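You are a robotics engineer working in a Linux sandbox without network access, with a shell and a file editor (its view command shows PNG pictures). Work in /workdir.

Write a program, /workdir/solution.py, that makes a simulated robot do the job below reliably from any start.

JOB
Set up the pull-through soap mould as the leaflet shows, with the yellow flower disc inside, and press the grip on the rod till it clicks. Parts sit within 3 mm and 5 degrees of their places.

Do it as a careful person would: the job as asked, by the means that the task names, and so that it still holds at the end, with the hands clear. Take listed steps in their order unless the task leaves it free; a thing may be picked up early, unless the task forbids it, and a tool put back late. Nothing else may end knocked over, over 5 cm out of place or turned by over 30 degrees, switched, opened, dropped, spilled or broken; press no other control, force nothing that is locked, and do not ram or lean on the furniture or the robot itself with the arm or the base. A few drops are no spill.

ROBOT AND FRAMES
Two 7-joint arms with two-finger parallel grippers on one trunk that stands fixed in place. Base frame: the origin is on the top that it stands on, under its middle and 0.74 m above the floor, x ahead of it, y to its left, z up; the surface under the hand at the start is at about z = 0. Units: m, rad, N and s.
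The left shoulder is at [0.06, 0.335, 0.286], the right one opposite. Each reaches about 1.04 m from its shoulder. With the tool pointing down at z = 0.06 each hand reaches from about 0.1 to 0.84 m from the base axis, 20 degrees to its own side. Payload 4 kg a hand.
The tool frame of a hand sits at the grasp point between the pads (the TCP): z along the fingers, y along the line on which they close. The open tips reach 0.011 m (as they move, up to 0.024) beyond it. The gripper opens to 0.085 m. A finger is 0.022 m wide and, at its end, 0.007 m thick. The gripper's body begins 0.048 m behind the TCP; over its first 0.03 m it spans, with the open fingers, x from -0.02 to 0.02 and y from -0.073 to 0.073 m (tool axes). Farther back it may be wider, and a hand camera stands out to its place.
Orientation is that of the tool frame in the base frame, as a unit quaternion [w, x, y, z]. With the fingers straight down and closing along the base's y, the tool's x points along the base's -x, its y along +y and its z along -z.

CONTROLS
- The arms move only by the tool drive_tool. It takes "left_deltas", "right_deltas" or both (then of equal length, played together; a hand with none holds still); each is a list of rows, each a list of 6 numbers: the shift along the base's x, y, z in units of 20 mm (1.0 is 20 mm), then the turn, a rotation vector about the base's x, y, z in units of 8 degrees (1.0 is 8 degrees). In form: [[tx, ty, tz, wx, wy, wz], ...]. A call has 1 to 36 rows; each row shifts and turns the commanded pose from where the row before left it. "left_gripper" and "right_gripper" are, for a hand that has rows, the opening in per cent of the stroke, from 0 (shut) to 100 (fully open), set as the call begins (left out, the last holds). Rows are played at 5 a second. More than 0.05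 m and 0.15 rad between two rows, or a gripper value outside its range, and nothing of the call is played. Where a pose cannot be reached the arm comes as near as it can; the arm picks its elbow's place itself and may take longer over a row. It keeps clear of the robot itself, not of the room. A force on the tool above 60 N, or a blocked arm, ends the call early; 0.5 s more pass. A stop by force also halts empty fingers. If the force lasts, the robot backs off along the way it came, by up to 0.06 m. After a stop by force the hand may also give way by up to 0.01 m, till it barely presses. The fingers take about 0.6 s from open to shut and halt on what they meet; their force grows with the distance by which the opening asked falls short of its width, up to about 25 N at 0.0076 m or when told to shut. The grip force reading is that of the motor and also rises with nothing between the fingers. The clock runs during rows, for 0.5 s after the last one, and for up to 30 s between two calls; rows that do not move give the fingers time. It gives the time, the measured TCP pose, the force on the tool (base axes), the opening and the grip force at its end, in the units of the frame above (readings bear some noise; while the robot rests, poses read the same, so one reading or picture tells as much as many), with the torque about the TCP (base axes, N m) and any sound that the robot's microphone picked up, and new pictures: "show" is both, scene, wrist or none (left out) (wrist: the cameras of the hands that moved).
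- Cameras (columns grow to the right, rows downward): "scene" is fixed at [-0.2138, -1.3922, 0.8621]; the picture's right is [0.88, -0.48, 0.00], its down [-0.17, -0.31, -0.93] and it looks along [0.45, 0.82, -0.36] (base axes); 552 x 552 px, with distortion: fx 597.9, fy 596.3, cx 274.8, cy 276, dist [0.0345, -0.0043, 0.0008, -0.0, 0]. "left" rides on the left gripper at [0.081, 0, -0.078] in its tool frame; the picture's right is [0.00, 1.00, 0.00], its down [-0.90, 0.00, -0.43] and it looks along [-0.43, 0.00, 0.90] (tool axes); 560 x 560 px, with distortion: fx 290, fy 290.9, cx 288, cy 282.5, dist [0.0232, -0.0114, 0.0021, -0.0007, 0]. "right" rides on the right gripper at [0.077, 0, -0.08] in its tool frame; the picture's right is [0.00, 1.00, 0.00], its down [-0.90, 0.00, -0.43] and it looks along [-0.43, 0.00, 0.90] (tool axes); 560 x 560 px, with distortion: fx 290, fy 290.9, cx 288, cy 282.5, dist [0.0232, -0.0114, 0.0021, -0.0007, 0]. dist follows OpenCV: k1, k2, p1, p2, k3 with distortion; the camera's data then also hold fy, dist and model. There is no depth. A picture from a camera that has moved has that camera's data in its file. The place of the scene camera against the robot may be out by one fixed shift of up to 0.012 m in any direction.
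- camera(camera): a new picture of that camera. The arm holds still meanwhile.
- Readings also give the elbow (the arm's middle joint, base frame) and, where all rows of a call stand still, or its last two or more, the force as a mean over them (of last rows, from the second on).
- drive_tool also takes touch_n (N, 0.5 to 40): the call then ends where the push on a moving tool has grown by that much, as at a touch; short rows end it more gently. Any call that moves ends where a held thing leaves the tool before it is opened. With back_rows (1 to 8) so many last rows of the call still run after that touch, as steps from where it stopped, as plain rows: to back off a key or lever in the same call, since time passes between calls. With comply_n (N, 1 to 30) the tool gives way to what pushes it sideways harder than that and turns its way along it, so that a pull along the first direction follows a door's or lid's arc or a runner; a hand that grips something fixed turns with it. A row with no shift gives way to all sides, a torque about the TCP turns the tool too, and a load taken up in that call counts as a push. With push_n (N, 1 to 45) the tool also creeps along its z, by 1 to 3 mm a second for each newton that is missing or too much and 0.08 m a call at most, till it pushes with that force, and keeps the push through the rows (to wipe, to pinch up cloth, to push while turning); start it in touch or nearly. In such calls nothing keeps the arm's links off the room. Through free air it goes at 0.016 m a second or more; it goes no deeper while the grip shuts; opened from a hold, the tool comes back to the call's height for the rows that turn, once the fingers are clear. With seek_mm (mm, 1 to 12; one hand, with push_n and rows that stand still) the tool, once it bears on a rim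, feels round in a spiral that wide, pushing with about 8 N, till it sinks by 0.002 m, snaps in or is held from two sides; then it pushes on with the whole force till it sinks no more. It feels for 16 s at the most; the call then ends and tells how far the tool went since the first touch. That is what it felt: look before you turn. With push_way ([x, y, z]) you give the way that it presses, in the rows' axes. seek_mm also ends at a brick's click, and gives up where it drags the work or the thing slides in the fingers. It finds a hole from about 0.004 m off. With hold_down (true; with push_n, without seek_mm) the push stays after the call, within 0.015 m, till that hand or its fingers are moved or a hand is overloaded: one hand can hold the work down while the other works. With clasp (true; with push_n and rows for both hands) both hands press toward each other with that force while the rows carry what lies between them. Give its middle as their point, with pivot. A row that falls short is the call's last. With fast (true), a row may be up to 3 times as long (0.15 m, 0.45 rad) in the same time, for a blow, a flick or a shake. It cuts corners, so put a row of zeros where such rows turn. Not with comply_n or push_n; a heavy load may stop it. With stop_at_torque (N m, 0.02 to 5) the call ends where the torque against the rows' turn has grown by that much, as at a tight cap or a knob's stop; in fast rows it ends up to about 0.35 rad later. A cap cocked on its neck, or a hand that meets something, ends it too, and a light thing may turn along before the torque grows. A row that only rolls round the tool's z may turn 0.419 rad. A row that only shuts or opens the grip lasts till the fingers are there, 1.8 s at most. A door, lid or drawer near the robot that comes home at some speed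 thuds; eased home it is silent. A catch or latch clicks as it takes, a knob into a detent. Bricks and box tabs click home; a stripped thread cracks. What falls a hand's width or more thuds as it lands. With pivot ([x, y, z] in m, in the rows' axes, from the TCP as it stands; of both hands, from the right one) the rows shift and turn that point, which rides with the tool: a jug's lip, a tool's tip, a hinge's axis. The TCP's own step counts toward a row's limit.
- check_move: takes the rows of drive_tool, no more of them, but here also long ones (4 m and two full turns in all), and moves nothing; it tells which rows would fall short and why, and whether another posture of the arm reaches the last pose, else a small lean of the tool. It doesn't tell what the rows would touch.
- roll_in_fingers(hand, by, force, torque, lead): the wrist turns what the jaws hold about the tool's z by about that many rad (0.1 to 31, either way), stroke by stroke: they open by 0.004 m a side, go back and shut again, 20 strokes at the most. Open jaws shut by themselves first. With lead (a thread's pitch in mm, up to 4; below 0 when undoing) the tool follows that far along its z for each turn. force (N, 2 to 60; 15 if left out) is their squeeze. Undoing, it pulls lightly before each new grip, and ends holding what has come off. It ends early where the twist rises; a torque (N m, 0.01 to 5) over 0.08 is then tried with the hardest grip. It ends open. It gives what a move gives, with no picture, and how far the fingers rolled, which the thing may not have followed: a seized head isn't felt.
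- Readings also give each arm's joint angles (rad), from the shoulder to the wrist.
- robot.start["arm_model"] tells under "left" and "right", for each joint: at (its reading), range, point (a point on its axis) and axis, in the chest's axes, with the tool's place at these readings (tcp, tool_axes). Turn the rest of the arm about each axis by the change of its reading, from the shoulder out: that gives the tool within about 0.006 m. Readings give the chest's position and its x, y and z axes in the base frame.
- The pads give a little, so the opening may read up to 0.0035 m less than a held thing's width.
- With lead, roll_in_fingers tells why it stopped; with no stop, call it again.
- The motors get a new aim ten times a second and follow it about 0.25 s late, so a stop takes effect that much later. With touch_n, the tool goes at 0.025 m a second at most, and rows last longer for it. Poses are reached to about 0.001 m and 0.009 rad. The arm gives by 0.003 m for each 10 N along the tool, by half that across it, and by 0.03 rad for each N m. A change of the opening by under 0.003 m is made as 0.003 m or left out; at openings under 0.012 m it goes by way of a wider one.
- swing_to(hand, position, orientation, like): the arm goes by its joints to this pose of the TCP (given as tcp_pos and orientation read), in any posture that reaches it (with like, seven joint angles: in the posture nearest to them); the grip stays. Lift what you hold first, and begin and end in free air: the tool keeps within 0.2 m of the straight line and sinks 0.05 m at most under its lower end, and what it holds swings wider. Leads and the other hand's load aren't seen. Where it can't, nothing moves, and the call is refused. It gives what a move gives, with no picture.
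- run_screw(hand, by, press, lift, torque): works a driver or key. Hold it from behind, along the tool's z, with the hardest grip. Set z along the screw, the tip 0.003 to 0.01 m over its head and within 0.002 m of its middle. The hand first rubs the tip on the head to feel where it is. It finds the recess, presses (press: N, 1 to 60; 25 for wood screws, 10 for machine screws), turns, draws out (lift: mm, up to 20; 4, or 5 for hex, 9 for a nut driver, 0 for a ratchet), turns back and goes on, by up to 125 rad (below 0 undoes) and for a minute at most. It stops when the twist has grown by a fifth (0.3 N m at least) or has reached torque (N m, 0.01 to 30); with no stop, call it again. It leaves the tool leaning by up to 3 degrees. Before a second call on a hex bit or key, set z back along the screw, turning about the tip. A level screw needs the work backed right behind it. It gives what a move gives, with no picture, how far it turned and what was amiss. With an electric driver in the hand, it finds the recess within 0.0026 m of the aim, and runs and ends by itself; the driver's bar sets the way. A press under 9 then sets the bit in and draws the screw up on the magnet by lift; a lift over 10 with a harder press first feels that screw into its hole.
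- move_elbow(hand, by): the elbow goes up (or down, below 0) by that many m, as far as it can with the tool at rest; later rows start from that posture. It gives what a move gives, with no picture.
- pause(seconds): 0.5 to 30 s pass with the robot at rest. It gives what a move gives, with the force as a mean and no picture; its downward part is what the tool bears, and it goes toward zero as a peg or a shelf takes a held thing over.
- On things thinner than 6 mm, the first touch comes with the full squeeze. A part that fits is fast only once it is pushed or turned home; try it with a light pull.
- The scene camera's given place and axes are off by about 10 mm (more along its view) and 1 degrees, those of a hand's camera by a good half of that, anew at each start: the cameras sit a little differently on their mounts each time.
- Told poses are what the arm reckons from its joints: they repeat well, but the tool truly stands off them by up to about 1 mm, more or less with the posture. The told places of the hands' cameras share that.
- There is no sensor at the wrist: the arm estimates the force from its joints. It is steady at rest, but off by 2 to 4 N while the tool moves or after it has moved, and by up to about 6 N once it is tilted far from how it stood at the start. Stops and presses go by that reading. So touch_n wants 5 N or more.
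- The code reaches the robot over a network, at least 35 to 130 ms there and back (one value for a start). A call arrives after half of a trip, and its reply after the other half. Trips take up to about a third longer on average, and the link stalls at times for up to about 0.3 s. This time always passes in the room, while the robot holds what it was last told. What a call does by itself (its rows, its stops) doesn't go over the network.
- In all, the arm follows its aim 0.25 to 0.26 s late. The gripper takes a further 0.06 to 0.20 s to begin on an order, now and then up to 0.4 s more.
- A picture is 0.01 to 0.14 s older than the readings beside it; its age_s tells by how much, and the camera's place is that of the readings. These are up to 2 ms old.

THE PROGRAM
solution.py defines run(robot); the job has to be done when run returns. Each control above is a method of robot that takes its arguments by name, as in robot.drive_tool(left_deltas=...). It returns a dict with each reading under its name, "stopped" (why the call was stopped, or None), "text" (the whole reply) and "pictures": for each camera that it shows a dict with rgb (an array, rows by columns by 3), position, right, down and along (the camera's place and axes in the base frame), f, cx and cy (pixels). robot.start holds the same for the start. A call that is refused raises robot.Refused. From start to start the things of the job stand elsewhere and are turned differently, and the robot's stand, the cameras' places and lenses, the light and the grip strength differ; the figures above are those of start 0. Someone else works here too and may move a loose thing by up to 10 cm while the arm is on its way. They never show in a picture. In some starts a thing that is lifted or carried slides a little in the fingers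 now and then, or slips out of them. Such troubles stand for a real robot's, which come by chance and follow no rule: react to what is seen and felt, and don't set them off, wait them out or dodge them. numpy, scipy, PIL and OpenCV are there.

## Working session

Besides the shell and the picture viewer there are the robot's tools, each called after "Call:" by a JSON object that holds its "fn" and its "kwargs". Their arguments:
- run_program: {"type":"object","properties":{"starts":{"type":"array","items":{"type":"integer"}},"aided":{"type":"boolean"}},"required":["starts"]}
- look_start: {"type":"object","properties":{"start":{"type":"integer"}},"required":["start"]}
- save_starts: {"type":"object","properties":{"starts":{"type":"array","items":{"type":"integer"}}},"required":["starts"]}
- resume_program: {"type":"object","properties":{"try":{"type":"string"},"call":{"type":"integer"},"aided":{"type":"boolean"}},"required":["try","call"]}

Start 0 reads:
t: 0.0
left_tcp_pos: [0.3947, 0.2362, 0.3668]
left_orientation: [0.0, -0.001, 1.0, 0.0]
left_force: [0.0, 0.0, 0.0]
left_torque: [0.0, 0.0, 0.0]
left_opening: 0.0852
left_gripper_force: 0.1
left_joint angles: [-0.07, 0.099, -0.38, 1.569, 0.037, 1.478, 2.827]
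left_elbow: [0.0991, 0.339, 0.7049]
right_tcp_pos: [0.3716, -0.0599, 0.2988]
right_orientation: [0.0, 0.0, 1.0, -0.001]
right_force: [0.0, 0.0, 0.0]
right_torque: [0.0, 0.0, 0.0]
right_opening: 0.0852
right_gripper_force: 0.1
right_joint angles: [0.576, 0.271, -0.18, 1.573, 0.051, 1.302, 2.379]
right_elbow: [0.157, -0.274, 0.692]
chest position: [0.0, -0.0002, 0.2859]
chest axes: [[1.0, 0.0004, 0.0], [-0.0004, 1.0, 0.0], [0.0, 0.0, 1.0]]
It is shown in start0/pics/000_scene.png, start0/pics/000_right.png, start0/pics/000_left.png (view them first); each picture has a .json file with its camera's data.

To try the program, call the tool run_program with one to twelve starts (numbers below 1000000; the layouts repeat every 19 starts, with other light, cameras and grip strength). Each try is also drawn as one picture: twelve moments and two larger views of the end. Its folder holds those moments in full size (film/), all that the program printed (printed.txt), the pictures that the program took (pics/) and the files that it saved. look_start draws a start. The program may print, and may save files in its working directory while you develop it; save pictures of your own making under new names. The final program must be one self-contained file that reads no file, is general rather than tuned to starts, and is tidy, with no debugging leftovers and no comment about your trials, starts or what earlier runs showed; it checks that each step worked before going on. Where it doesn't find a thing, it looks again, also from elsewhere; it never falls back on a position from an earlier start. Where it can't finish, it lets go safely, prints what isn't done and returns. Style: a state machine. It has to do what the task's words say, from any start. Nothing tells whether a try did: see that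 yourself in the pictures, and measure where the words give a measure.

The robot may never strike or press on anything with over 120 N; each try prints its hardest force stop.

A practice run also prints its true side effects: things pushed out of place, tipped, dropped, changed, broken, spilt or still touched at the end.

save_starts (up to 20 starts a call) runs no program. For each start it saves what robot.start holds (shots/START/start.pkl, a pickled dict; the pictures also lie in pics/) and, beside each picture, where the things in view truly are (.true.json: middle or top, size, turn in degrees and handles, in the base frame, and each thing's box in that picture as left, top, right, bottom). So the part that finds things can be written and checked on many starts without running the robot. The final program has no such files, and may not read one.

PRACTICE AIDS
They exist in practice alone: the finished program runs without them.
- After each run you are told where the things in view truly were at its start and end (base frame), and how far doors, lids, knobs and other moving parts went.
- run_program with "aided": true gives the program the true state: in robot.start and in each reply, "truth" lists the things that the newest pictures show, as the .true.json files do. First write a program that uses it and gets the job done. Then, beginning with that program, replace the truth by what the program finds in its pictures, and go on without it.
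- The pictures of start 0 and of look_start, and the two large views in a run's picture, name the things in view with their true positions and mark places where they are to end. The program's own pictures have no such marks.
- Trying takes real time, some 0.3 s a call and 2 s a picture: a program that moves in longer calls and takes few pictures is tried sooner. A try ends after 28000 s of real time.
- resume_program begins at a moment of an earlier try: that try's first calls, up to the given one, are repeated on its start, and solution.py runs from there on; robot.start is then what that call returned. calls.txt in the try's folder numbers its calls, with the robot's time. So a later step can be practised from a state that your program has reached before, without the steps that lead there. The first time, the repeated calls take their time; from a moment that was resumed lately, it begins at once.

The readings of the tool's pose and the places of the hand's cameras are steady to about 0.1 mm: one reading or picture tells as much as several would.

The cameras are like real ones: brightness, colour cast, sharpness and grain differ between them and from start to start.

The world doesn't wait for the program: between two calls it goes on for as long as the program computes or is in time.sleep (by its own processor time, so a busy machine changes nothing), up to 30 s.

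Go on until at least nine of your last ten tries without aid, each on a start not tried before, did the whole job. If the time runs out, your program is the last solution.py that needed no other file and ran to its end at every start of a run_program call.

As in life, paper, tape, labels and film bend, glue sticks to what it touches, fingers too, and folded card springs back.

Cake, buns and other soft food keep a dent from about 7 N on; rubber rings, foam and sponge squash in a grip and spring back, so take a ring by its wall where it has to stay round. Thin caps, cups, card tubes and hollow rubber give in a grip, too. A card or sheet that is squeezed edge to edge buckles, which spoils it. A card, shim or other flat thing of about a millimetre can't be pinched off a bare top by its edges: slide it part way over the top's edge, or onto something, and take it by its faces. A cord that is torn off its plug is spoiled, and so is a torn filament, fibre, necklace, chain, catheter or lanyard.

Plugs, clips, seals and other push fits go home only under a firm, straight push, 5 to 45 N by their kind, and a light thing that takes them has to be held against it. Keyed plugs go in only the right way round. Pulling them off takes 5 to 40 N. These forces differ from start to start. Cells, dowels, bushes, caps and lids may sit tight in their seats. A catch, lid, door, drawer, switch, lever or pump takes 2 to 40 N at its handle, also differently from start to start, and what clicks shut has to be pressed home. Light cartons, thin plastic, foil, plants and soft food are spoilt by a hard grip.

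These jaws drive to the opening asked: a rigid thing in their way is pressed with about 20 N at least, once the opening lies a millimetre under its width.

```bash
cd /workdir; ls -laR . | head -50; cat start0/pics/*.json; nproc; python3 -c "import sys, cv2, scipy, numpy; print(sys.version, cv2.__version__, scipy.__version__, numpy.__version__)"
```

```text
.:
total 16
drwxr-xr-x  4 agent agent 4096 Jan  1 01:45 .
drwxr-xr-x 22 root  root  4096 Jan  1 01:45 ..
drwxr-xr-x  2 agent agent 4096 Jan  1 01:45 pics
drwxr-xr-x  3 agent agent 4096 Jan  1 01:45 start0

./pics:
total 8
drwxr-xr-x 2 agent agent 4096 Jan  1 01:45 .
drwxr-xr-x 4 agent agent 4096 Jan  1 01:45 ..

./start0:
total 12
drwxr-xr-x 3 agent agent 4096 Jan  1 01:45 .
drwxr-xr-x 4 agent agent 4096 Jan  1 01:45 ..
drwxr-xr-x 2 agent agent 4096 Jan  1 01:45 pics

./start0/pics:
total 1228
drwxr-xr-x 2 agent agent   4096 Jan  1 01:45 .
drwxr-xr-x 3 agent agent   4096 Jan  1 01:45 ..
-rw-r--r-- 1 agent agent    273 Jan  1  1970 000_left.json
-rw-r--r-- 1 agent agent 382546 Jan  1  1970 000_left.png
-rw-r--r-- 1 agent agent    277 Jan  1  1970 000_right.json
-rw-r--r-- 1 agent agent 398027 Jan  1  1970 000_right.png
-rw-r--r-- 1 agent agent    276 Jan  1  1970 000_scene.json
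-rw-r--r-- 1 agent agent 448282 Jan  1  1970 000_scene.png
{"position": [0.3141, 0.2359, 0.4446], "right": [-0.0023, 1.0, 0.0002], "down": [0.9027, 0.002, 0.4305], "along": [0.4305, 0.0012, -0.9027], "f": 290.0, "cx": 288.0, "cy": 282.5, "fy": 290.9, "dist": [0.0232, -0.0114, 0.0021, -0.0007, 0], "model": "radial", "age_s": 0.043}{"position": [0.2948, -0.0598, 0.3789], "right": [-0.0013, 1.0, -0.0009], "down": [0.9024, 0.0016, 0.4308], "along": [0.4308, -0.0003, -0.9024], "f": 290.0, "cx": 288.0, "cy": 282.5, "fy": 290.9, "dist": [0.0232, -0.0114, 0.0021, -0.0007, 0], "model": "radial", "age_s": 0.035}{"position": [-0.2138, -1.3922, 0.8621], "right": [0.8767, -0.4811, 0.0], "down": [-0.1711, -0.3119, -0.9346], "along": [0.4496, 0.8193, -0.3558], "f": 597.9, "cx": 274.8, "cy": 276.0, "fy": 596.3, "dist": [0.0345, -0.0043, 0.0008, -0.0, 0], "model": "radial", "age_s": 0.079}2
3.13.15 (main, Aug  5 2026, 12:25:43) [GCC 15.3.0] 4.12.0 1.16.1 2.3.5
```

View /workdir/start0/pics/000_scene.png

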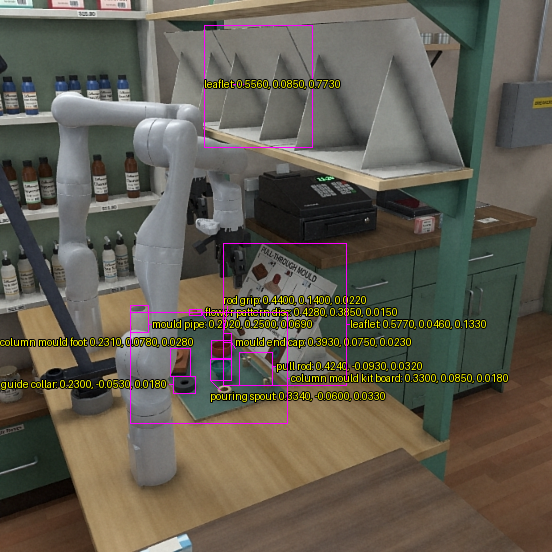

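View /workdir/start0/pics/000_right.png

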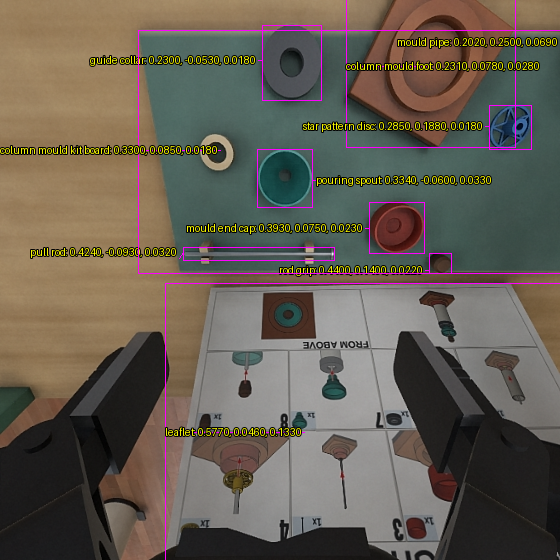

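View /workdir/start0/pics/000_left.png

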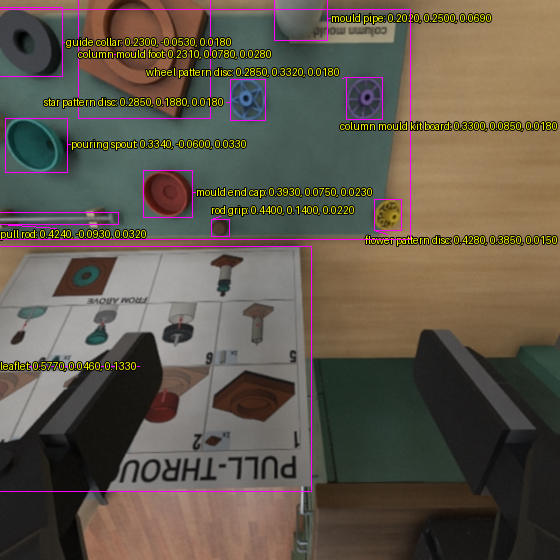

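Call:
{"fn": "save_starts", "kwargs": {"starts": [0,1,2,3,4,5,6,7,8,9,10,11,12,13,14,15,16,17,18]}}

```text
shots/0: start.pkl, pics/000_scene.true.json, pics/000_right.true.json, pics/000_left.true.json
shots/1: start.pkl, pics/000_scene.true.json, pics/000_right.true.json, pics/000_left.true.json
shots/2: start.pkl, pics/000_scene.true.json, pics/000_right.true.json, pics/000_left.true.json
shots/3: start.pkl, pics/000_scene.true.json, pics/000_right.true.json, pics/000_left.true.json
shots/4: start.pkl, pics/000_scene.true.json, pics/000_right.true.json, pics/000_left.true.json
shots/5: start.pkl, pics/000_scene.true.json, pics/000_right.true.json, pics/000_left.true.json
shots/6: start.pkl, pics/000_scene.true.json, pics/000_right.true.json, pics/000_left.true.json
shots/7: start.pkl, pics/000_scene.true.json, pics/000_right.true.json, pics/000_left.true.json
shots/8: start.pkl, pics/000_scene.true.json, pics/000_right.true.json, pics/000_left.true.json
shots/9: start.pkl, pics/000_scene.true.json, pics/000_right.true.json, pics/000_left.true.json
shots/10: start.pkl, pics/000_scene.true.json, pics/000_right.true.json, pics/000_left.true.json
shots/11: start.pkl, pics/000_scene.true.json, pics/000_right.true.json, pics/000_left.true.json
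shots/12: start.pkl, pics/000_scene.true.json, pics/000_right.true.json, pics/000_left.true.json
shots/13: start.pkl, pics/000_scene.true.json, pics/000_right.true.json, pics/000_left.true.json
shots/14: start.pkl, pics/000_scene.true.json, pics/000_right.true.json, pics/000_left.true.json
shots/15: start.pkl, pics/000_scene.true.json, pics/000_right.true.json, pics/000_left.true.json
shots/16: start.pkl, pics/000_scene.true.json, pics/000_right.true.json, pics/000_left.true.json
shots/17: start.pkl, pics/000_scene.true.json, pics/000_right.true.json, pics/000_left.true.json
shots/18: start.pkl, pics/000_scene.true.json, pics/000_right.true.json, pics/000_left.true.json
```

```bash
cd /workdir; ls shots/0/pics; cat shots/0/pics/000_scene.true.json; echo; cat shots/0/pics/000_left.true.json; echo; python3 -c "
import pickle
s=pickle.load(open('shots/0/start.pkl','rb'))
for k,v in s.items():
    if k=='pictures':
        for c,p in v.items(): print(c,{a:(b if a!='rgb' else b.shape) for a,b in p.items()})
    else: print(k,':',v)
"
```

```text
000_left.json
000_left.png
000_left.true.json
000_right.json
000_right.png
000_right.true.json
000_scene.json
000_scene.png
000_scene.true.json
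{"time_s": 0.0, "things": [{"name": "column mould foot", "centre": [0.231, 0.078, 0.028], "size": [0.11, 0.11, 0.038], "yaw": -116.0, "tilt": 0, "foot_top_z": [0.009, 0.047], "box": [170, 348, 190, 376]}, {"name": "mould end cap", "centre": [0.393, 0.075, 0.023], "size": [0.057, 0.057, 0.028], "yaw": -171.0, "tilt": 0, "foot_top_z": [0.009, 0.037], "box": [211, 340, 231, 358]}, {"name": "pull rod", "centre": [0.424, -0.093, 0.032], "size": [0.016, 0.016, 0.186], "yaw": 0.0, "tilt": 90, "foot_top_z": [0.022, 0.042], "box": [239, 352, 272, 385]}, {"name": "flower pattern disc", "centre": [0.428, 0.385, 0.015], "size": [0.043, 0.043, 0.017], "yaw": -42.0, "tilt": 19, "foot_top_z": [-0.003, 0.033], "box": [189, 309, 201, 315]}, {"name": "mould pipe", "centre": [0.202, 0.25, 0.069], "size": [0.05, 0.05, 0.12], "yaw": 103.0, "tilt": 0, "foot_top_z": [0.009, 0.129], "box": [130, 305, 148, 332]}, {"name": "guide collar", "centre": [0.23, -0.053, 0.018], "size": [0.057, 0.057, 0.017], "yaw": 87.0, "tilt": 0, "foot_top_z": [0.009, 0.026], "box": [173, 376, 195, 393]}, {"name": "pouring spout", "centre": [0.334, -0.06, 0.033], "size": [0.056, 0.056, 0.047], "yaw": -29.0, "tilt": 0, "foot_top_z": [0.009, 0.056], "box": [210, 359, 231, 380]}, {"name": "rod grip", "centre": [0.44, 0.14, 0.022], "size": [0.022, 0.022, 0.025], "yaw": 12.0, "tilt": 0, "foot_top_z": [0.009, 0.034], "box": [223, 333, 231, 342]}, {"name": "leaflet", "centre": [0.577, 0.046, 0.133], "size": [0.42, 0.193, 0.265], "yaw": -89.0, "tilt": 0, "foot_top_z": [0.0, 0.265], "box": [223, 243, 346, 385]}, {"name": "column mould kit board", "centre": [0.33, 0.085, 0.018], "size": [0.58, 0.26, 0.036], "yaw": -90.0, "tilt": 0, "foot_top_z": [0.0, 0.036], "box": [130, 312, 287, 423]}, {"name": "star pattern disc", "centre":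 [0.285, 0.188, 0.018], "size": [0.043, 0.043, 0.017], "yaw": -90.0, "tilt": 0, "foot_top_z": [0.009, 0.026]}, {"name": "wheel pattern disc", "centre": [0.285, 0.332, 0.018], "size": [0.043, 0.043, 0.017], "yaw": -90.0, "tilt": 0, "foot_top_z": [0.009, 0.026]}, {"name": "leaflet", "centre": [0.556, 0.085, 0.773], "size": [0.42, 0.193, 0.265], "yaw": 90.0, "tilt": 0, "foot_top_z": [0.64, 0.905], "box": [204, 25, 312, 147]}]}
{"time_s": 0.0, "things": [{"name": "column mould foot", "centre": [0.231, 0.078, 0.028], "size": [0.11, 0.11, 0.038], "yaw": -116.0, "tilt": 0, "foot_top_z": [0.009, 0.047], "box": [78, -9, 210, 118]}, {"name": "mould end cap", "centre": [0.393, 0.075, 0.023], "size": [0.057, 0.057, 0.028], "yaw": -171.0, "tilt": 0, "foot_top_z": [0.009, 0.037], "box": [143, 170, 192, 217]}, {"name": "pull rod", "centre": [0.424, -0.093, 0.032], "size": [0.016, 0.016, 0.186], "yaw": 0.0, "tilt": 90, "foot_top_z": [0.022, 0.042], "box": [-5, 212, 118, 224]}, {"name": "flower pattern disc", "centre": [0.428, 0.385, 0.015], "size": [0.043, 0.043, 0.017], "yaw": -42.0, "tilt": 19, "foot_top_z": [-0.003, 0.033], "box": [374, 199, 401, 230]}, {"name": "mould pipe", "centre": [0.202, 0.25, 0.069], "size": [0.05, 0.05, 0.12], "yaw": 103.0, "tilt": 0, "foot_top_z": [0.009, 0.129], "box": [274, -9, 327, 40]}, {"name": "guide collar", "centre": [0.23, -0.053, 0.018], "size": [0.057, 0.057, 0.017], "yaw": 87.0, "tilt": 0, "foot_top_z": [0.009, 0.026], "box": [-3, 7, 62, 76]}, {"name": "pouring spout", "centre": [0.334, -0.06, 0.033], "size": [0.056, 0.056, 0.047], "yaw": -29.0, "tilt": 0, "foot_top_z": [0.009, 0.056], "box": [5, 118, 67, 172]}, {"name": "rod grip", "centre": [0.44, 0.14, 0.022], "size": [0.022, 0.022, 0.025], "yaw": 12.0, "tilt": 0, "foot_top_z": [0.009, 0.034],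 "box": [211, 219, 229, 236]}, {"name": "leaflet", "centre": [0.577, 0.046, 0.133], "size": [0.42, 0.193, 0.265], "yaw": -89.0, "tilt": 0, "foot_top_z": [0.0, 0.265], "box": [-5, 246, 311, 491]}, {"name": "column mould kit board", "centre": [0.33, 0.085, 0.018], "size": [0.58, 0.26, 0.036], "yaw": -90.0, "tilt": 0, "foot_top_z": [0.0, 0.036], "box": [-5, 9, 410, 239]}, {"name": "star pattern disc", "centre": [0.285, 0.188, 0.018], "size": [0.043, 0.043, 0.017], "yaw": -90.0, "tilt": 0, "foot_top_z": [0.009, 0.026], "box": [230, 79, 265, 120]}, {"name": "wheel pattern disc", "centre": [0.285, 0.332, 0.018], "size": [0.043, 0.043, 0.017], "yaw": -90.0, "tilt": 0, "foot_top_z": [0.009, 0.026], "box": [346, 77, 382, 119]}, {"name": "leaflet", "centre": [0.556, 0.085, 0.773], "size": [0.42, 0.193, 0.265], "yaw": 90.0, "tilt": 0, "foot_top_z": [0.64, 0.905]}]}
stopped : None
text : t: 0.0
left_tcp_pos: [0.3947, 0.2362, 0.3668]
left_orientation: [0.0, -0.001, 1.0, 0.0]
left_force: [0.0, 0.0, 0.0]
left_torque: [0.0, 0.0, 0.0]
left_opening: 0.0852
left_gripper_force: 0.1
left_joint angles: [-0.07, 0.099, -0.38, 1.569, 0.037, 1.478, 2.827]
left_elbow: [0.0991, 0.339, 0.7049]
right_tcp_pos: [0.3716, -0.0599, 0.2988]
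right_orientation: [0.0, 0.0, 1.0, -0.001]
right_force: [0.0, 0.0, 0.0]
right_torque: [0.0, 0.0, 0.0]
right_opening: 0.0852
right_gripper_force: 0.1
right_joint angles: [0.576, 0.271, -0.18, 1.573, 0.051, 1.302, 2.379]
right_elbow: [0.157, -0.274, 0.692]
chest position: [0.0, -0.0002, 0.2859]
chest axes: [[1.0, 0.0004, 0.0], [-0.0004, 1.0, 0.0], [0.0, 0.0, 1.0]]
t : 0.0
left_tcp_pos : [0.3947, 0.2362, 0.3668]
left_orientation : [0.0, -0.001, 1.0, 0.0]
left_force : [0.0, 0.0, 0.0]
left_torque : [0.0, 0.0, 0.0]
left_opening : 0.0852
left_gripper_force : 0.1
left_joint angles : [-0.07, 0.099, -0.38, 1.569, 0.037, 1.478, 2.827]
left_elbow : [0.0991, 0.339, 0.7049]
right_tcp_pos : [0.3716, -0.0599, 0.2988]
right_orientation : [0.0, 0.0, 1.0, -0.001]
right_force : [0.0, 0.0, 0.0]
right_torque : [0.0, 0.0, 0.0]
right_opening : 0.0852
right_gripper_force : 0.1
right_joint angles : [0.576, 0.271, -0.18, 1.573, 0.051, 1.302, 2.379]
right_elbow : [0.157, -0.274, 0.692]
chest position : [0.0, -0.0002, 0.2859]
chest axes : [[1.0, 0.0004, 0.0], [-0.0004, 1.0, 0.0], [0.0, 0.0, 1.0]]
scene {'position': array([-0.2138, -1.3922,  0.8621]), 'right': array([ 0.8767, -0.4811,  0.    ]), 'down': array([-0.1711, -0.3119, -0.9346]), 'along': array([ 0.4496,  0.8193, -0.3558]), 'f': 597.9, 'cx': 274.8, 'cy': 276.0, 'fy': 596.3, 'dist': array([ 0.0345, -0.0043,  0.0008, -0.    ,  0.    ]), 'model': 'radial', 'age_s': 0.079, 'rgb': (552, 552, 3)}
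right {'position': array([ 0.2948, -0.0598,  0.3789]), 'right': array([-1.3e-03,  1.0e+00, -9.0e-04]), 'down': array([0.9024, 0.0016, 0.4308]), 'along': array([ 4.308e-01, -3.000e-04, -9.024e-01]), 'f': 290.0, 'cx': 288.0, 'cy': 282.5, 'fy': 290.9, 'dist': array([ 0.0232, -0.0114,  0.0021, -0.0007,  0.    ]), 'model': 'radial', 'age_s': 0.035, 'rgb': (560, 560, 3)}
left {'position': array([0.3141, 0.2359, 0.4446]), 'right': array([-2.3e-03,  1.0e+00,  2.0e-04]), 'down': array([0.9027, 0.002 , 0.4305]), 'along': array([ 0.4305,  0.0012, -0.9027]), 'f': 290.0, 'cx': 288.0, 'cy': 282.5, 'fy': 290.9, 'dist': array([ 0.0232, -0.0114,  0.0021, -0.0007,  0.    ]), 'model': 'radial', 'age_s': 0.043, 'rgb': (560, 560, 3)}
arm_model : {'left': {'at': [-0.06929, 0.09983, -0.38066, 1.56992, 0.03752, 1.47917, 2.82761], 'range': [[-3.05433, 3.05433], [-2.19911, 2.19911], [-3.05433, 3.05433], [0.03491, 2.53073], [-3.05433, 3.05433], [-2.04204, 2.04204], [-3.05433, 3.05433]], 'point': [[0.06, 0.33, -0.1283], [0.0596, 0.3354, 0.0], [0.0801, 0.3432, 0.2094], [0.099, 0.3386, 0.4189], [0.2946, 0.2686, 0.4001], [0.3949, 0.2359, 0.3904], [0.3948, 0.2358, 0.2229]], 'axis': [[0.0, 0.0, -1.0], [-0.0692, 0.9976, 0.0], [0.0994, 0.0069, 0.995], [0.3046, 0.9518, -0.037], [0.9474, -0.3067, -0.0915], [0.3081, 0.9514, 0.0003], [0.0001, 0.0003, -1.0]], 'slides': [False, False, False, False, False, False, False], 'tcp': [0.3948, 0.2358, 0.0809], 'tool_axes': [[-1.0, -0.0007, -0.0001], [-0.0007, 1.0, 0.0003], [0.0001, 0.0003, -1.0]]}, 'right': {'at': [0.57544, 0.27088, -0.17907, 1.57307, 0.05061, 1.30254, 2.37958], 'range': [[-3.05433, 3.05433], [-2.19911, 2.19911], [-3.05433, 3.05433], [0.03491, 2.53073], [-3.05433, 3.05433], [-2.04204, 2.04204], [-3.05433, 3.05433]], 'point': [[0.06, -0.33, -0.1283], [0.0629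, -0.3345, 0.0], [0.1136, -0.3092, 0.2027], [0.1565, -0.2739, 0.4058], [0.2977, -0.1306, 0.3508], [0.3715, -0.0601, 0.3226], [0.3714, -0.0601, 0.1552]], 'axis': [[0.0, 0.0, 1.0], [-0.5441, 0.839, 0.0], [-0.2245, -0.1456, -0.9636], [-0.6795, 0.7322, 0.0477], [-0.698, -0.6651, 0.2654], [-0.69, 0.7238, -0.0011], [-0.0005, 0.001, 1.0]], 'slides': [False, False, False, False, False, False, False], 'tcp': [0.3715, -0.0603, 0.0131], 'tool_axes': [[-1.0, 0.0005, -0.0005], [0.0005, 1.0, -0.001], [0.0005, -0.001, -1.0]]}}
```

```bash
cd /workdir; cat > show_truth.py <<'E'
import json,glob,pickle,sys
for s in map(int,sys.argv[1:]):
    st=pickle.load(open(f'shots/{s}/start.pkl','rb'))
    print('== start',s,'L',st['left_tcp_pos'],st['left_orientation'],'R',st['right_tcp_pos'],st['right_orientation'],'scene',st['pictures']['scene']['position'], 'sh',st['arm_model']['left']['point'][1],st['chest position'])
    seen={}
    for c in ('scene','left','right'):
        for t in json.load(open(f'shots/{s}/pics/000_{c}.true.json'))['things']:
            seen.setdefault((t['name'],tuple(t['centre'])),t)
    for k,t in sorted(seen.items()):
        print('  %-24s'%t['name'],t['centre'],t['size'],'yaw',t['yaw'],'tilt',t['tilt'],t['foot_top_z'],{a:b for a,b in t.items() if a not in('name','centre','size','yaw','tilt','foot_top_z','box')} or '')
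E
python3 show_truth.py 0 1 2 3 4 5 6 7 8 9
```

```text
== start 0 L [0.3947, 0.2362, 0.3668] [0.0, -0.001, 1.0, 0.0] R [0.3716, -0.0599, 0.2988] [0.0, 0.0, 1.0, -0.001] scene [-0.2138 -1.3922  0.8621] sh [0.0596, 0.3354, 0.0] [0.0, -0.0002, 0.2859]
  column mould foot        [0.231, 0.078, 0.028] [0.11, 0.11, 0.038] yaw -116.0 tilt 0 [0.009, 0.047] 
  column mould kit board   [0.33, 0.085, 0.018] [0.58, 0.26, 0.036] yaw -90.0 tilt 0 [0.0, 0.036] 
  flower pattern disc      [0.428, 0.385, 0.015] [0.043, 0.043, 0.017] yaw -42.0 tilt 19 [-0.003, 0.033] 
  guide collar             [0.23, -0.053, 0.018] [0.057, 0.057, 0.017] yaw 87.0 tilt 0 [0.009, 0.026] 
  leaflet                  [0.556, 0.085, 0.773] [0.42, 0.193, 0.265] yaw 90.0 tilt 0 [0.64, 0.905] 
  leaflet                  [0.577, 0.046, 0.133] [0.42, 0.193, 0.265] yaw -89.0 tilt 0 [0.0, 0.265] 
  mould end cap            [0.393, 0.075, 0.023] [0.057, 0.057, 0.028] yaw -171.0 tilt 0 [0.009, 0.037] 
  mould pipe               [0.202, 0.25, 0.069] [0.05, 0.05, 0.12] yaw 103.0 tilt 0 [0.009, 0.129] 
  pouring spout            [0.334, -0.06, 0.033] [0.056, 0.056, 0.047] yaw -29.0 tilt 0 [0.009, 0.056] 
  pull rod                 [0.424, -0.093, 0.032] [0.016, 0.016, 0.186] yaw 0.0 tilt 90 [0.022, 0.042] 
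  rod grip                 [0.44, 0.14, 0.022] [0.022, 0.022, 0.025] yaw 12.0 tilt 0 [0.009, 0.034] 
  star pattern disc        [0.285, 0.188, 0.018] [0.043, 0.043, 0.017] yaw -90.0 tilt 0 [0.009, 0.026] 
  wheel pattern disc       [0.285, 0.332, 0.018] [0.043, 0.043, 0.017] yaw -90.0 tilt 0 [0.009, 0.026] 
== start 1 L [0.328, 0.184, 0.3365] [0.0, -0.001, 1.0, 0.0] R [0.3449, -0.1509, 0.3675] [0.002, 0.0, 1.0, 0.001] scene [-0.0976  0.0207  0.7747] sh [0.0623, 0.3348, 0.0] [-0.0, -0.0, 0.2859]
  column mould foot        [0.17, -0.073, 0.027] [0.11, 0.11, 0.038] yaw 91.0 tilt 2 [0.005, 0.048] 
  column mould kit board   [0.282, 0.137, 0.018] [0.58, 0.26, 0.036] yaw -89.0 tilt 0 [0.0, 0.036] 
  flower pattern disc      [0.282, 0.321, 0.018] [0.043, 0.043, 0.017] yaw 2.0 tilt 0 [0.009, 0.026] 
  guide collar             [0.21, 0.027, 0.018] [0.057, 0.057, 0.017] yaw -94.0 tilt 0 [0.009, 0.026] 
  leaflet                  [0.53, 0.135, 0.133] [0.42, 0.193, 0.265] yaw -90.0 tilt 0 [0.0, 0.265] 
  mould end cap            [0.357, 0.213, 0.023] [0.057, 0.057, 0.028] yaw 165.0 tilt 0 [0.009, 0.037] 
  mould pipe               [0.382, 0.419, 0.069] [0.05, 0.05, 0.12] yaw 94.0 tilt 0 [0.009, 0.129] 
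  pouring spout            [0.302, -0.174, 0.019] [0.056, 0.056, 0.047] yaw 50.0 tilt 63 [-0.017, 0.054] 
  pull rod                 [0.38, -0.039, 0.032] [0.016, 0.016, 0.186] yaw 1.0 tilt 90 [0.022, 0.042] 
  rod grip                 [0.361, 0.118, 0.022] [0.022, 0.022, 0.025] yaw -176.0 tilt 0 [0.009, 0.034] 
  star pattern disc        [0.235, 0.239, 0.018] [0.043, 0.043, 0.017] yaw -89.0 tilt 0 [0.009, 0.026] 
  wheel pattern disc       [0.232, 0.383, 0.018] [0.043, 0.043, 0.017] yaw -89.0 tilt 0 [0.009, 0.026] 
== start 2 L [0.4483, 0.5083, 0.2362] [0.0, 0.002, 1.0, 0.001] R [0.3699, 0.068, 0.2356] [0.0, 0.0, 1.0, 0.0] scene [-0.0821  0.0285  0.7884] sh [0.0603, 0.3354, 0.0] [-0.0, -0.0001, 0.2859]
  column mould foot        [0.263, 0.176, 0.028] [0.11, 0.11, 0.038] yaw -91.0 tilt 0 [0.009, 0.047] 
  column mould kit board   [0.323, 0.175, 0.018] [0.58, 0.26, 0.036] yaw -91.0 tilt 0 [0.0, 0.036] 
  flower pattern disc      [0.219, 0.302, 0.018] [0.043, 0.043, 0.017] yaw -177.0 tilt 0 [0.009, 0.026] 
  guide collar             [0.207, -0.05, 0.018] [0.057, 0.057, 0.017] yaw 54.0 tilt 0 [0.009, 0.026] 
  leaflet                  [0.584, 0.162, 0.133] [0.42, 0.193, 0.265] yaw -90.0 tilt 0 [0.0, 0.265] 
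  mould end cap            [0.416, 0.171, 0.023] [0.057, 0.057, 0.028] yaw 13.0 tilt 0 [0.009, 0.037] 
  mould pipe               [0.382, 0.462, 0.069] [0.05, 0.05, 0.12] yaw 72.0 tilt 0 [0.009, 0.129] 
  pouring spout            [0.202, 0.072, 0.033] [0.056, 0.056, 0.047] yaw 77.0 tilt 0 [0.009, 0.056] 
  pull rod                 [0.415, -0.004, 0.032] [0.016, 0.016, 0.186] yaw -1.0 tilt 90 [0.022, 0.042] 
  rod grip                 [0.43, 0.264, 0.022] [0.022, 0.022, 0.025] yaw -163.0 tilt 0 [0.009, 0.034] 
  star pattern disc        [0.279, 0.279, 0.018] [0.043, 0.043, 0.017] yaw -91.0 tilt 0 [0.009, 0.026] 
  wheel pattern disc       [0.28, 0.423, 0.018] [0.043, 0.043, 0.017] yaw -91.0 tilt 0 [0.009, 0.026] 
== start 3 L [0.3902, 0.2437, 0.3081] [0.0, 0.0, 1.0, 0.0] R [0.3684, -0.0756, 0.3656] [0.0, -0.001, 1.0, 0.0] scene [-0.282  -1.5335  0.5943] sh [0.0597, 0.3354, 0.0] [0.0, 0.0, 0.2857]
  column mould foot        [0.269, 0.064, 0.028] [0.11, 0.11, 0.038] yaw -91.0 tilt 0 [0.009, 0.047] 
  column mould kit board   [0.329, 0.063, 0.018] [0.58, 0.26, 0.036] yaw -91.0 tilt 0 [0.0, 0.036] 
  flower pattern disc      [0.306, -0.053, 0.018] [0.043, 0.043, 0.017] yaw 37.0 tilt 0 [0.009, 0.026] 
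  guide collar             [0.353, -0.179, 0.018] [0.057, 0.057, 0.017] yaw 44.0 tilt 0 [0.009, 0.026] 
  leaflet                  [0.556, 0.085, 0.773] [0.42, 0.193, 0.265] yaw 90.0 tilt 0 [0.64, 0.905] 
  leaflet                  [0.58, 0.085, 0.133] [0.42, 0.193, 0.265] yaw -90.0 tilt 0 [0.0, 0.265] 
  mould end cap            [0.357, 0.163, 0.023] [0.057, 0.057, 0.028] yaw 174.0 tilt 0 [0.009, 0.037] 
  mould pipe               [0.505, 0.412, 0.025] [0.05, 0.05, 0.12] yaw -38.0 tilt 90 [-0.009, 0.058] 
  pouring spout            [0.203, -0.121, 0.033] [0.056, 0.056, 0.047] yaw -174.0 tilt 0 [0.009, 0.056] 
  pull rod                 [0.42, -0.117, 0.032] [0.016, 0.016, 0.186] yaw -1.0 tilt 90 [0.022, 0.042] 
  rod grip                 [0.413, 0.049, 0.022] [0.022, 0.022, 0.025] yaw 174.0 tilt 0 [0.009, 0.034] 
  star pattern disc        [0.285, 0.166, 0.018] [0.043, 0.043, 0.017] yaw -91.0 tilt 0 [0.009, 0.026] 
  wheel pattern disc       [0.287, 0.31, 0.018] [0.043, 0.043, 0.017] yaw -91.0 tilt 0 [0.009, 0.026] 
== start 4 L [0.4439, 0.3135, 0.2358] [0.0, 0.0, 1.0, 0.0] R [0.3705, -0.065, 0.2358] [0.0, 0.0, 1.0, 0.0] scene [-0.097   0.0189  0.7748] sh [0.0564, 0.334, 0.0] [-0.0001, -0.0001, 0.2858]
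  column mould foot        [0.22, 0.085, 0.028] [0.11, 0.11, 0.038] yaw -90.0 tilt 0 [0.009, 0.047] 
  column mould kit board   [0.28, 0.085, 0.018] [0.58, 0.26, 0.036] yaw -90.0 tilt 0 [0.0, 0.036] 
  flower pattern disc      [0.203, 0.262, 0.018] [0.043, 0.043, 0.017] yaw -112.0 tilt 0 [0.009, 0.026] 
  guide collar             [0.292, -0.095, 0.018] [0.057, 0.057, 0.017] yaw 144.0 tilt 0 [0.009, 0.026] 
  leaflet                  [0.524, 0.081, 0.133] [0.42, 0.193, 0.265] yaw -89.0 tilt 0 [0.0, 0.265] 
  mould end cap            [0.347, 0.055, 0.023] [0.057, 0.057, 0.028] yaw -169.0 tilt 0 [0.009, 0.037] 
  mould pipe               [0.37, 0.347, 0.069] [0.05, 0.05, 0.12] yaw -99.0 tilt 0 [0.009, 0.129] 
  pouring spout            [0.112, -0.038, 0.018] [0.056, 0.056, 0.047] yaw -63.0 tilt 64 [-0.028, 0.064] 
  pull rod                 [0.374, -0.093, 0.032] [0.016, 0.016, 0.186] yaw 0.0 tilt 90 [0.022, 0.042] 
  rod grip                 [0.349, 0.132, 0.022] [0.022, 0.022, 0.025] yaw 49.0 tilt 0 [0.009, 0.034] 
  star pattern disc        [0.235, 0.188, 0.018] [0.043, 0.043, 0.017] yaw -90.0 tilt 0 [0.009, 0.026] 
  wheel pattern disc       [0.235, 0.332, 0.018] [0.043, 0.043, 0.017] yaw -90.0 tilt 0 [0.009, 0.026] 
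== start 5 L [0.3857, 0.2495, 0.3533] [0.0, -0.001, 1.0, 0.0] R [0.3634, -0.097, 0.3659] [0.0, -0.001, 1.0, 0.0] scene [-0.2787 -1.3779  0.6397] sh [0.0574, 0.3347, 0.0] [0.0001, 0.0001, 0.286]
  column mould foot        [0.27, 0.085, 0.028] [0.11, 0.11, 0.038] yaw -90.0 tilt 0 [0.009, 0.047] 
  column mould kit board   [0.33, 0.085, 0.018] [0.58, 0.26, 0.036] yaw -90.0 tilt 0 [0.0, 0.036] 
  flower pattern disc      [0.428, 0.364, 0.018] [0.043, 0.043, 0.017] yaw -159.0 tilt 0 [0.009, 0.026] 
  guide collar             [0.203, -0.021, 0.018] [0.057, 0.057, 0.017] yaw 3.0 tilt 0 [0.009, 0.026] 
  leaflet                  [0.556, 0.085, 0.773] [0.42, 0.193, 0.265] yaw 90.0 tilt 0 [0.64, 0.905] 
  leaflet                  [0.578, 0.084, 0.133] [0.42, 0.193, 0.265] yaw -90.0 tilt 0 [0.0, 0.265] 
  mould end cap            [0.36, -0.05, 0.023] [0.057, 0.057, 0.028] yaw -52.0 tilt 0 [0.009, 0.037] 
  mould pipe               [0.353, 0.307, 0.069] [0.05, 0.05, 0.12] yaw 63.0 tilt 0 [0.009, 0.129] 
  pouring spout            [0.362, -0.158, 0.033] [0.056, 0.056, 0.047] yaw 78.0 tilt 0 [0.009, 0.056] 
  pull rod                 [0.424, -0.093, 0.032] [0.016, 0.016, 0.186] yaw 0.0 tilt 90 [0.022, 0.042] 
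  rod grip                 [0.448, 0.107, 0.022] [0.022, 0.022, 0.025] yaw 45.0 tilt 0 [0.009, 0.034] 
  star pattern disc        [0.285, 0.188, 0.018] [0.043, 0.043, 0.017] yaw -90.0 tilt 0 [0.009, 0.026] 
  wheel pattern disc       [0.285, 0.332, 0.018] [0.043, 0.043, 0.017] yaw -90.0 tilt 0 [0.009, 0.026] 
== start 6 L [0.4202, 0.1868, 0.2571] [0.0, 0.0, 1.0, 0.0] R [0.3648, -0.0932, 0.3652] [-0.001, 0.001, 1.0, -0.001] scene [-0.0823  0.0115  0.7844] sh [0.0591, 0.3353, 0.0] [-0.0, 0.0001, 0.2856]
  column mould foot        [0.269, 0.071, 0.028] [0.11, 0.11, 0.038] yaw -90.0 tilt 0 [0.009, 0.047] 
  column mould kit board   [0.329, 0.071, 0.018] [0.58, 0.26, 0.036] yaw -90.0 tilt 0 [0.0, 0.036] 
  flower pattern disc      [0.2, 0.282, 0.018] [0.043, 0.043, 0.017] yaw 12.0 tilt 0 [0.009, 0.026] 
  guide collar             [0.224, -0.034, 0.018] [0.057, 0.057, 0.017] yaw 112.0 tilt 0 [0.009, 0.026] 
  leaflet                  [0.556, 0.085, 0.773] [0.42, 0.193, 0.265] yaw 90.0 tilt 0 [0.64, 0.905] 
  leaflet                  [0.58, 0.085, 0.133] [0.42, 0.193, 0.265] yaw -90.0 tilt 0 [0.0, 0.265] 
  mould end cap            [0.401, 0.208, 0.023] [0.057, 0.057, 0.028] yaw -143.0 tilt 0 [0.009, 0.037] 
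  mould pipe               [0.371, 0.312, 0.069] [0.05, 0.05, 0.12] yaw 61.0 tilt 0 [0.009, 0.129] 
  pouring spout            [0.356, -0.159, 0.033] [0.056, 0.056, 0.047] yaw 7.0 tilt 0 [0.009, 0.056] 
  pull rod                 [0.424, -0.106, 0.032] [0.016, 0.016, 0.186] yaw 0.0 tilt 90 [0.022, 0.042] 
  rod grip                 [0.354, -0.018, 0.022] [0.022, 0.022, 0.025] yaw 89.0 tilt 0 [0.009, 0.034] 
  star pattern disc        [0.284, 0.174, 0.018] [0.043, 0.043, 0.017] yaw -90.0 tilt 0 [0.009, 0.026] 
  wheel pattern disc       [0.283, 0.318, 0.018] [0.043, 0.043, 0.017] yaw -90.0 tilt 0 [0.009, 0.026] 
== start 7 L [0.3729, 0.2691, 0.32] [0.0, -0.001, 1.0, 0.002] R [0.3753, -0.0258, 0.2902] [0.0, -0.001, 1.0, 0.0] scene [-0.0836  0.0268  0.7867] sh [0.0581, 0.335, 0.0] [0.0, -0.0, 0.2861]
  column mould foot        [0.27, 0.135, 0.028] [0.11, 0.11, 0.038] yaw -90.0 tilt 0 [0.009, 0.047] 
  column mould kit board   [0.33, 0.135, 0.018] [0.58, 0.26, 0.036] yaw -90.0 tilt 0 [0.0, 0.036] 
  flower pattern disc      [0.219, 0.281, 0.018] [0.043, 0.043, 0.017] yaw 100.0 tilt 0 [0.009, 0.026] 
  guide collar             [0.201, 0.018, 0.018] [0.057, 0.057, 0.017] yaw -70.0 tilt 0 [0.009, 0.026] 
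  leaflet                  [0.58, 0.135, 0.133] [0.42, 0.193, 0.265] yaw -90.0 tilt 0 [0.0, 0.265] 
  mould end cap            [0.378, 0.182, 0.023] [0.057, 0.057, 0.028] yaw 180.0 tilt 0 [0.009, 0.037] 
  mould pipe               [0.361, 0.371, 0.069] [0.05, 0.05, 0.12] yaw -109.0 tilt 0 [0.009, 0.129] 
  pouring spout            [0.312, -0.132, 0.033] [0.056, 0.056, 0.047] yaw 105.0 tilt 0 [0.009, 0.056] 
  pull rod                 [0.424, -0.043, 0.032] [0.016, 0.016, 0.186] yaw 0.0 tilt 90 [0.022, 0.042] 
  rod grip                 [0.371, 0.099, 0.022] [0.022, 0.022, 0.025] yaw 149.0 tilt 0 [0.009, 0.034] 
  star pattern disc        [0.285, 0.238, 0.018] [0.043, 0.043, 0.017] yaw -90.0 tilt 0 [0.009, 0.026] 
  wheel pattern disc       [0.285, 0.382, 0.018] [0.043, 0.043, 0.017] yaw -90.0 tilt 0 [0.009, 0.026] 
== start 8 L [0.3725, 0.2698, 0.3526] [0.0, 0.0, 1.0, 0.0] R [0.3738, -0.0433, 0.2593] [-0.001, 0.0, 1.0, -0.001] scene [-0.4508 -1.9321  0.7995] sh [0.0601, 0.3354, 0.0] [0.0, 0.0, 0.2859]
  column mould foot        [0.211, 0.061, 0.027] [0.11, 0.11, 0.038] yaw -102.0 tilt 3 [0.005, 0.049] 
  column mould kit board   [0.325, 0.114, 0.018] [0.58, 0.26, 0.036] yaw -90.0 tilt 0 [0.0, 0.036] 
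  flower pattern disc      [0.191, 0.285, 0.017] [0.043, 0.043, 0.017] yaw -115.0 tilt 25 [-0.003, 0.036] 
  guide collar             [0.355, -0.157, 0.018] [0.057, 0.057, 0.017] yaw 177.0 tilt 0 [0.009, 0.026] 
  leaflet                  [0.556, 0.135, 0.773] [0.42, 0.193, 0.265] yaw 90.0 tilt 0 [0.64, 0.905] 
  leaflet                  [0.573, 0.12, 0.133] [0.42, 0.193, 0.265] yaw -89.0 tilt 0 [0.0, 0.265] 
  mould end cap            [0.389, 0.265, 0.023] [0.057, 0.057, 0.028] yaw 69.0 tilt 0 [0.009, 0.037] 
  mould pipe               [0.478, 0.485, 0.025] [0.05, 0.05, 0.12] yaw -24.0 tilt 90 [-0.011, 0.06] 
  pouring spout            [0.206, -0.066, 0.033] [0.056, 0.056, 0.047] yaw -147.0 tilt 0 [0.009, 0.056] 
  pull rod                 [0.42, -0.064, 0.032] [0.016, 0.016, 0.186] yaw 0.0 tilt 90 [0.022, 0.042] 
  rod grip                 [0.397, 0.126, 0.022] [0.022, 0.022, 0.025] yaw 120.0 tilt 0 [0.009, 0.034] 
  star pattern disc        [0.28, 0.217, 0.018] [0.043, 0.043, 0.017] yaw -90.0 tilt 0 [0.009, 0.026] 
  wheel pattern disc       [0.279, 0.361, 0.018] [0.043, 0.043, 0.017] yaw -90.0 tilt 0 [0.009, 0.026] 
== start 9 L [0.417, 0.1955, 0.2617] [0.0, -0.001, 1.0, 0.0] R [0.3658, -0.0869, 0.3665] [-0.002, -0.003, 1.0, -0.001] scene [-1.0644 -2.1991  0.7745] sh [0.059, 0.3353, 0.0] [0.0, 0.0001, 0.2858]
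  column mould foot        [0.233, 0.085, 0.028] [0.11, 0.11, 0.038] yaw -177.0 tilt 0 [0.009, 0.047] 
  column mould kit board   [0.325, 0.078, 0.018] [0.58, 0.26, 0.036] yaw -90.0 tilt 0 [0.0, 0.036] 
  flower pattern disc      [0.333, -0.063, 0.018] [0.043, 0.043, 0.017] yaw -31.0 tilt 0 [0.009, 0.026] 
  guide collar             [0.202, -0.063, 0.018] [0.057, 0.057, 0.017] yaw -95.0 tilt 0 [0.009, 0.026] 
  leaflet                  [0.556, 0.085, 0.773] [0.42, 0.193, 0.265] yaw 90.0 tilt 0 [0.64, 0.905] 
  leaflet                  [0.581, 0.067, 0.133] [0.42, 0.193, 0.265] yaw -91.0 tilt 0 [0.0, 0.265] 
  mould end cap            [0.41, 0.217, 0.023] [0.057, 0.057, 0.028] yaw 75.0 tilt 0 [0.009, 0.037] 
  mould pipe               [0.364, 0.339, 0.069] [0.05, 0.05, 0.12] yaw -25.0 tilt 0 [0.009, 0.129] 
  pouring spout            [0.366, -0.201, 0.033] [0.056, 0.056, 0.047] yaw 85.0 tilt 0 [0.009, 0.056] 
  pull rod                 [0.421, -0.1, 0.032] [0.016, 0.016, 0.186] yaw 0.0 tilt 90 [0.022, 0.042] 
  rod grip                 [0.366, 0.057, 0.022] [0.022, 0.022, 0.025] yaw -55.0 tilt 0 [0.009, 0.034] 
  star pattern disc        [0.279, 0.181, 0.018] [0.043, 0.043, 0.017] yaw -90.0 tilt 0 [0.009, 0.026] 
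  wheel pattern disc       [0.278, 0.324, 0.018] [0.043, 0.043, 0.017] yaw -90.0 tilt 0 [0.009, 0.026] 
```

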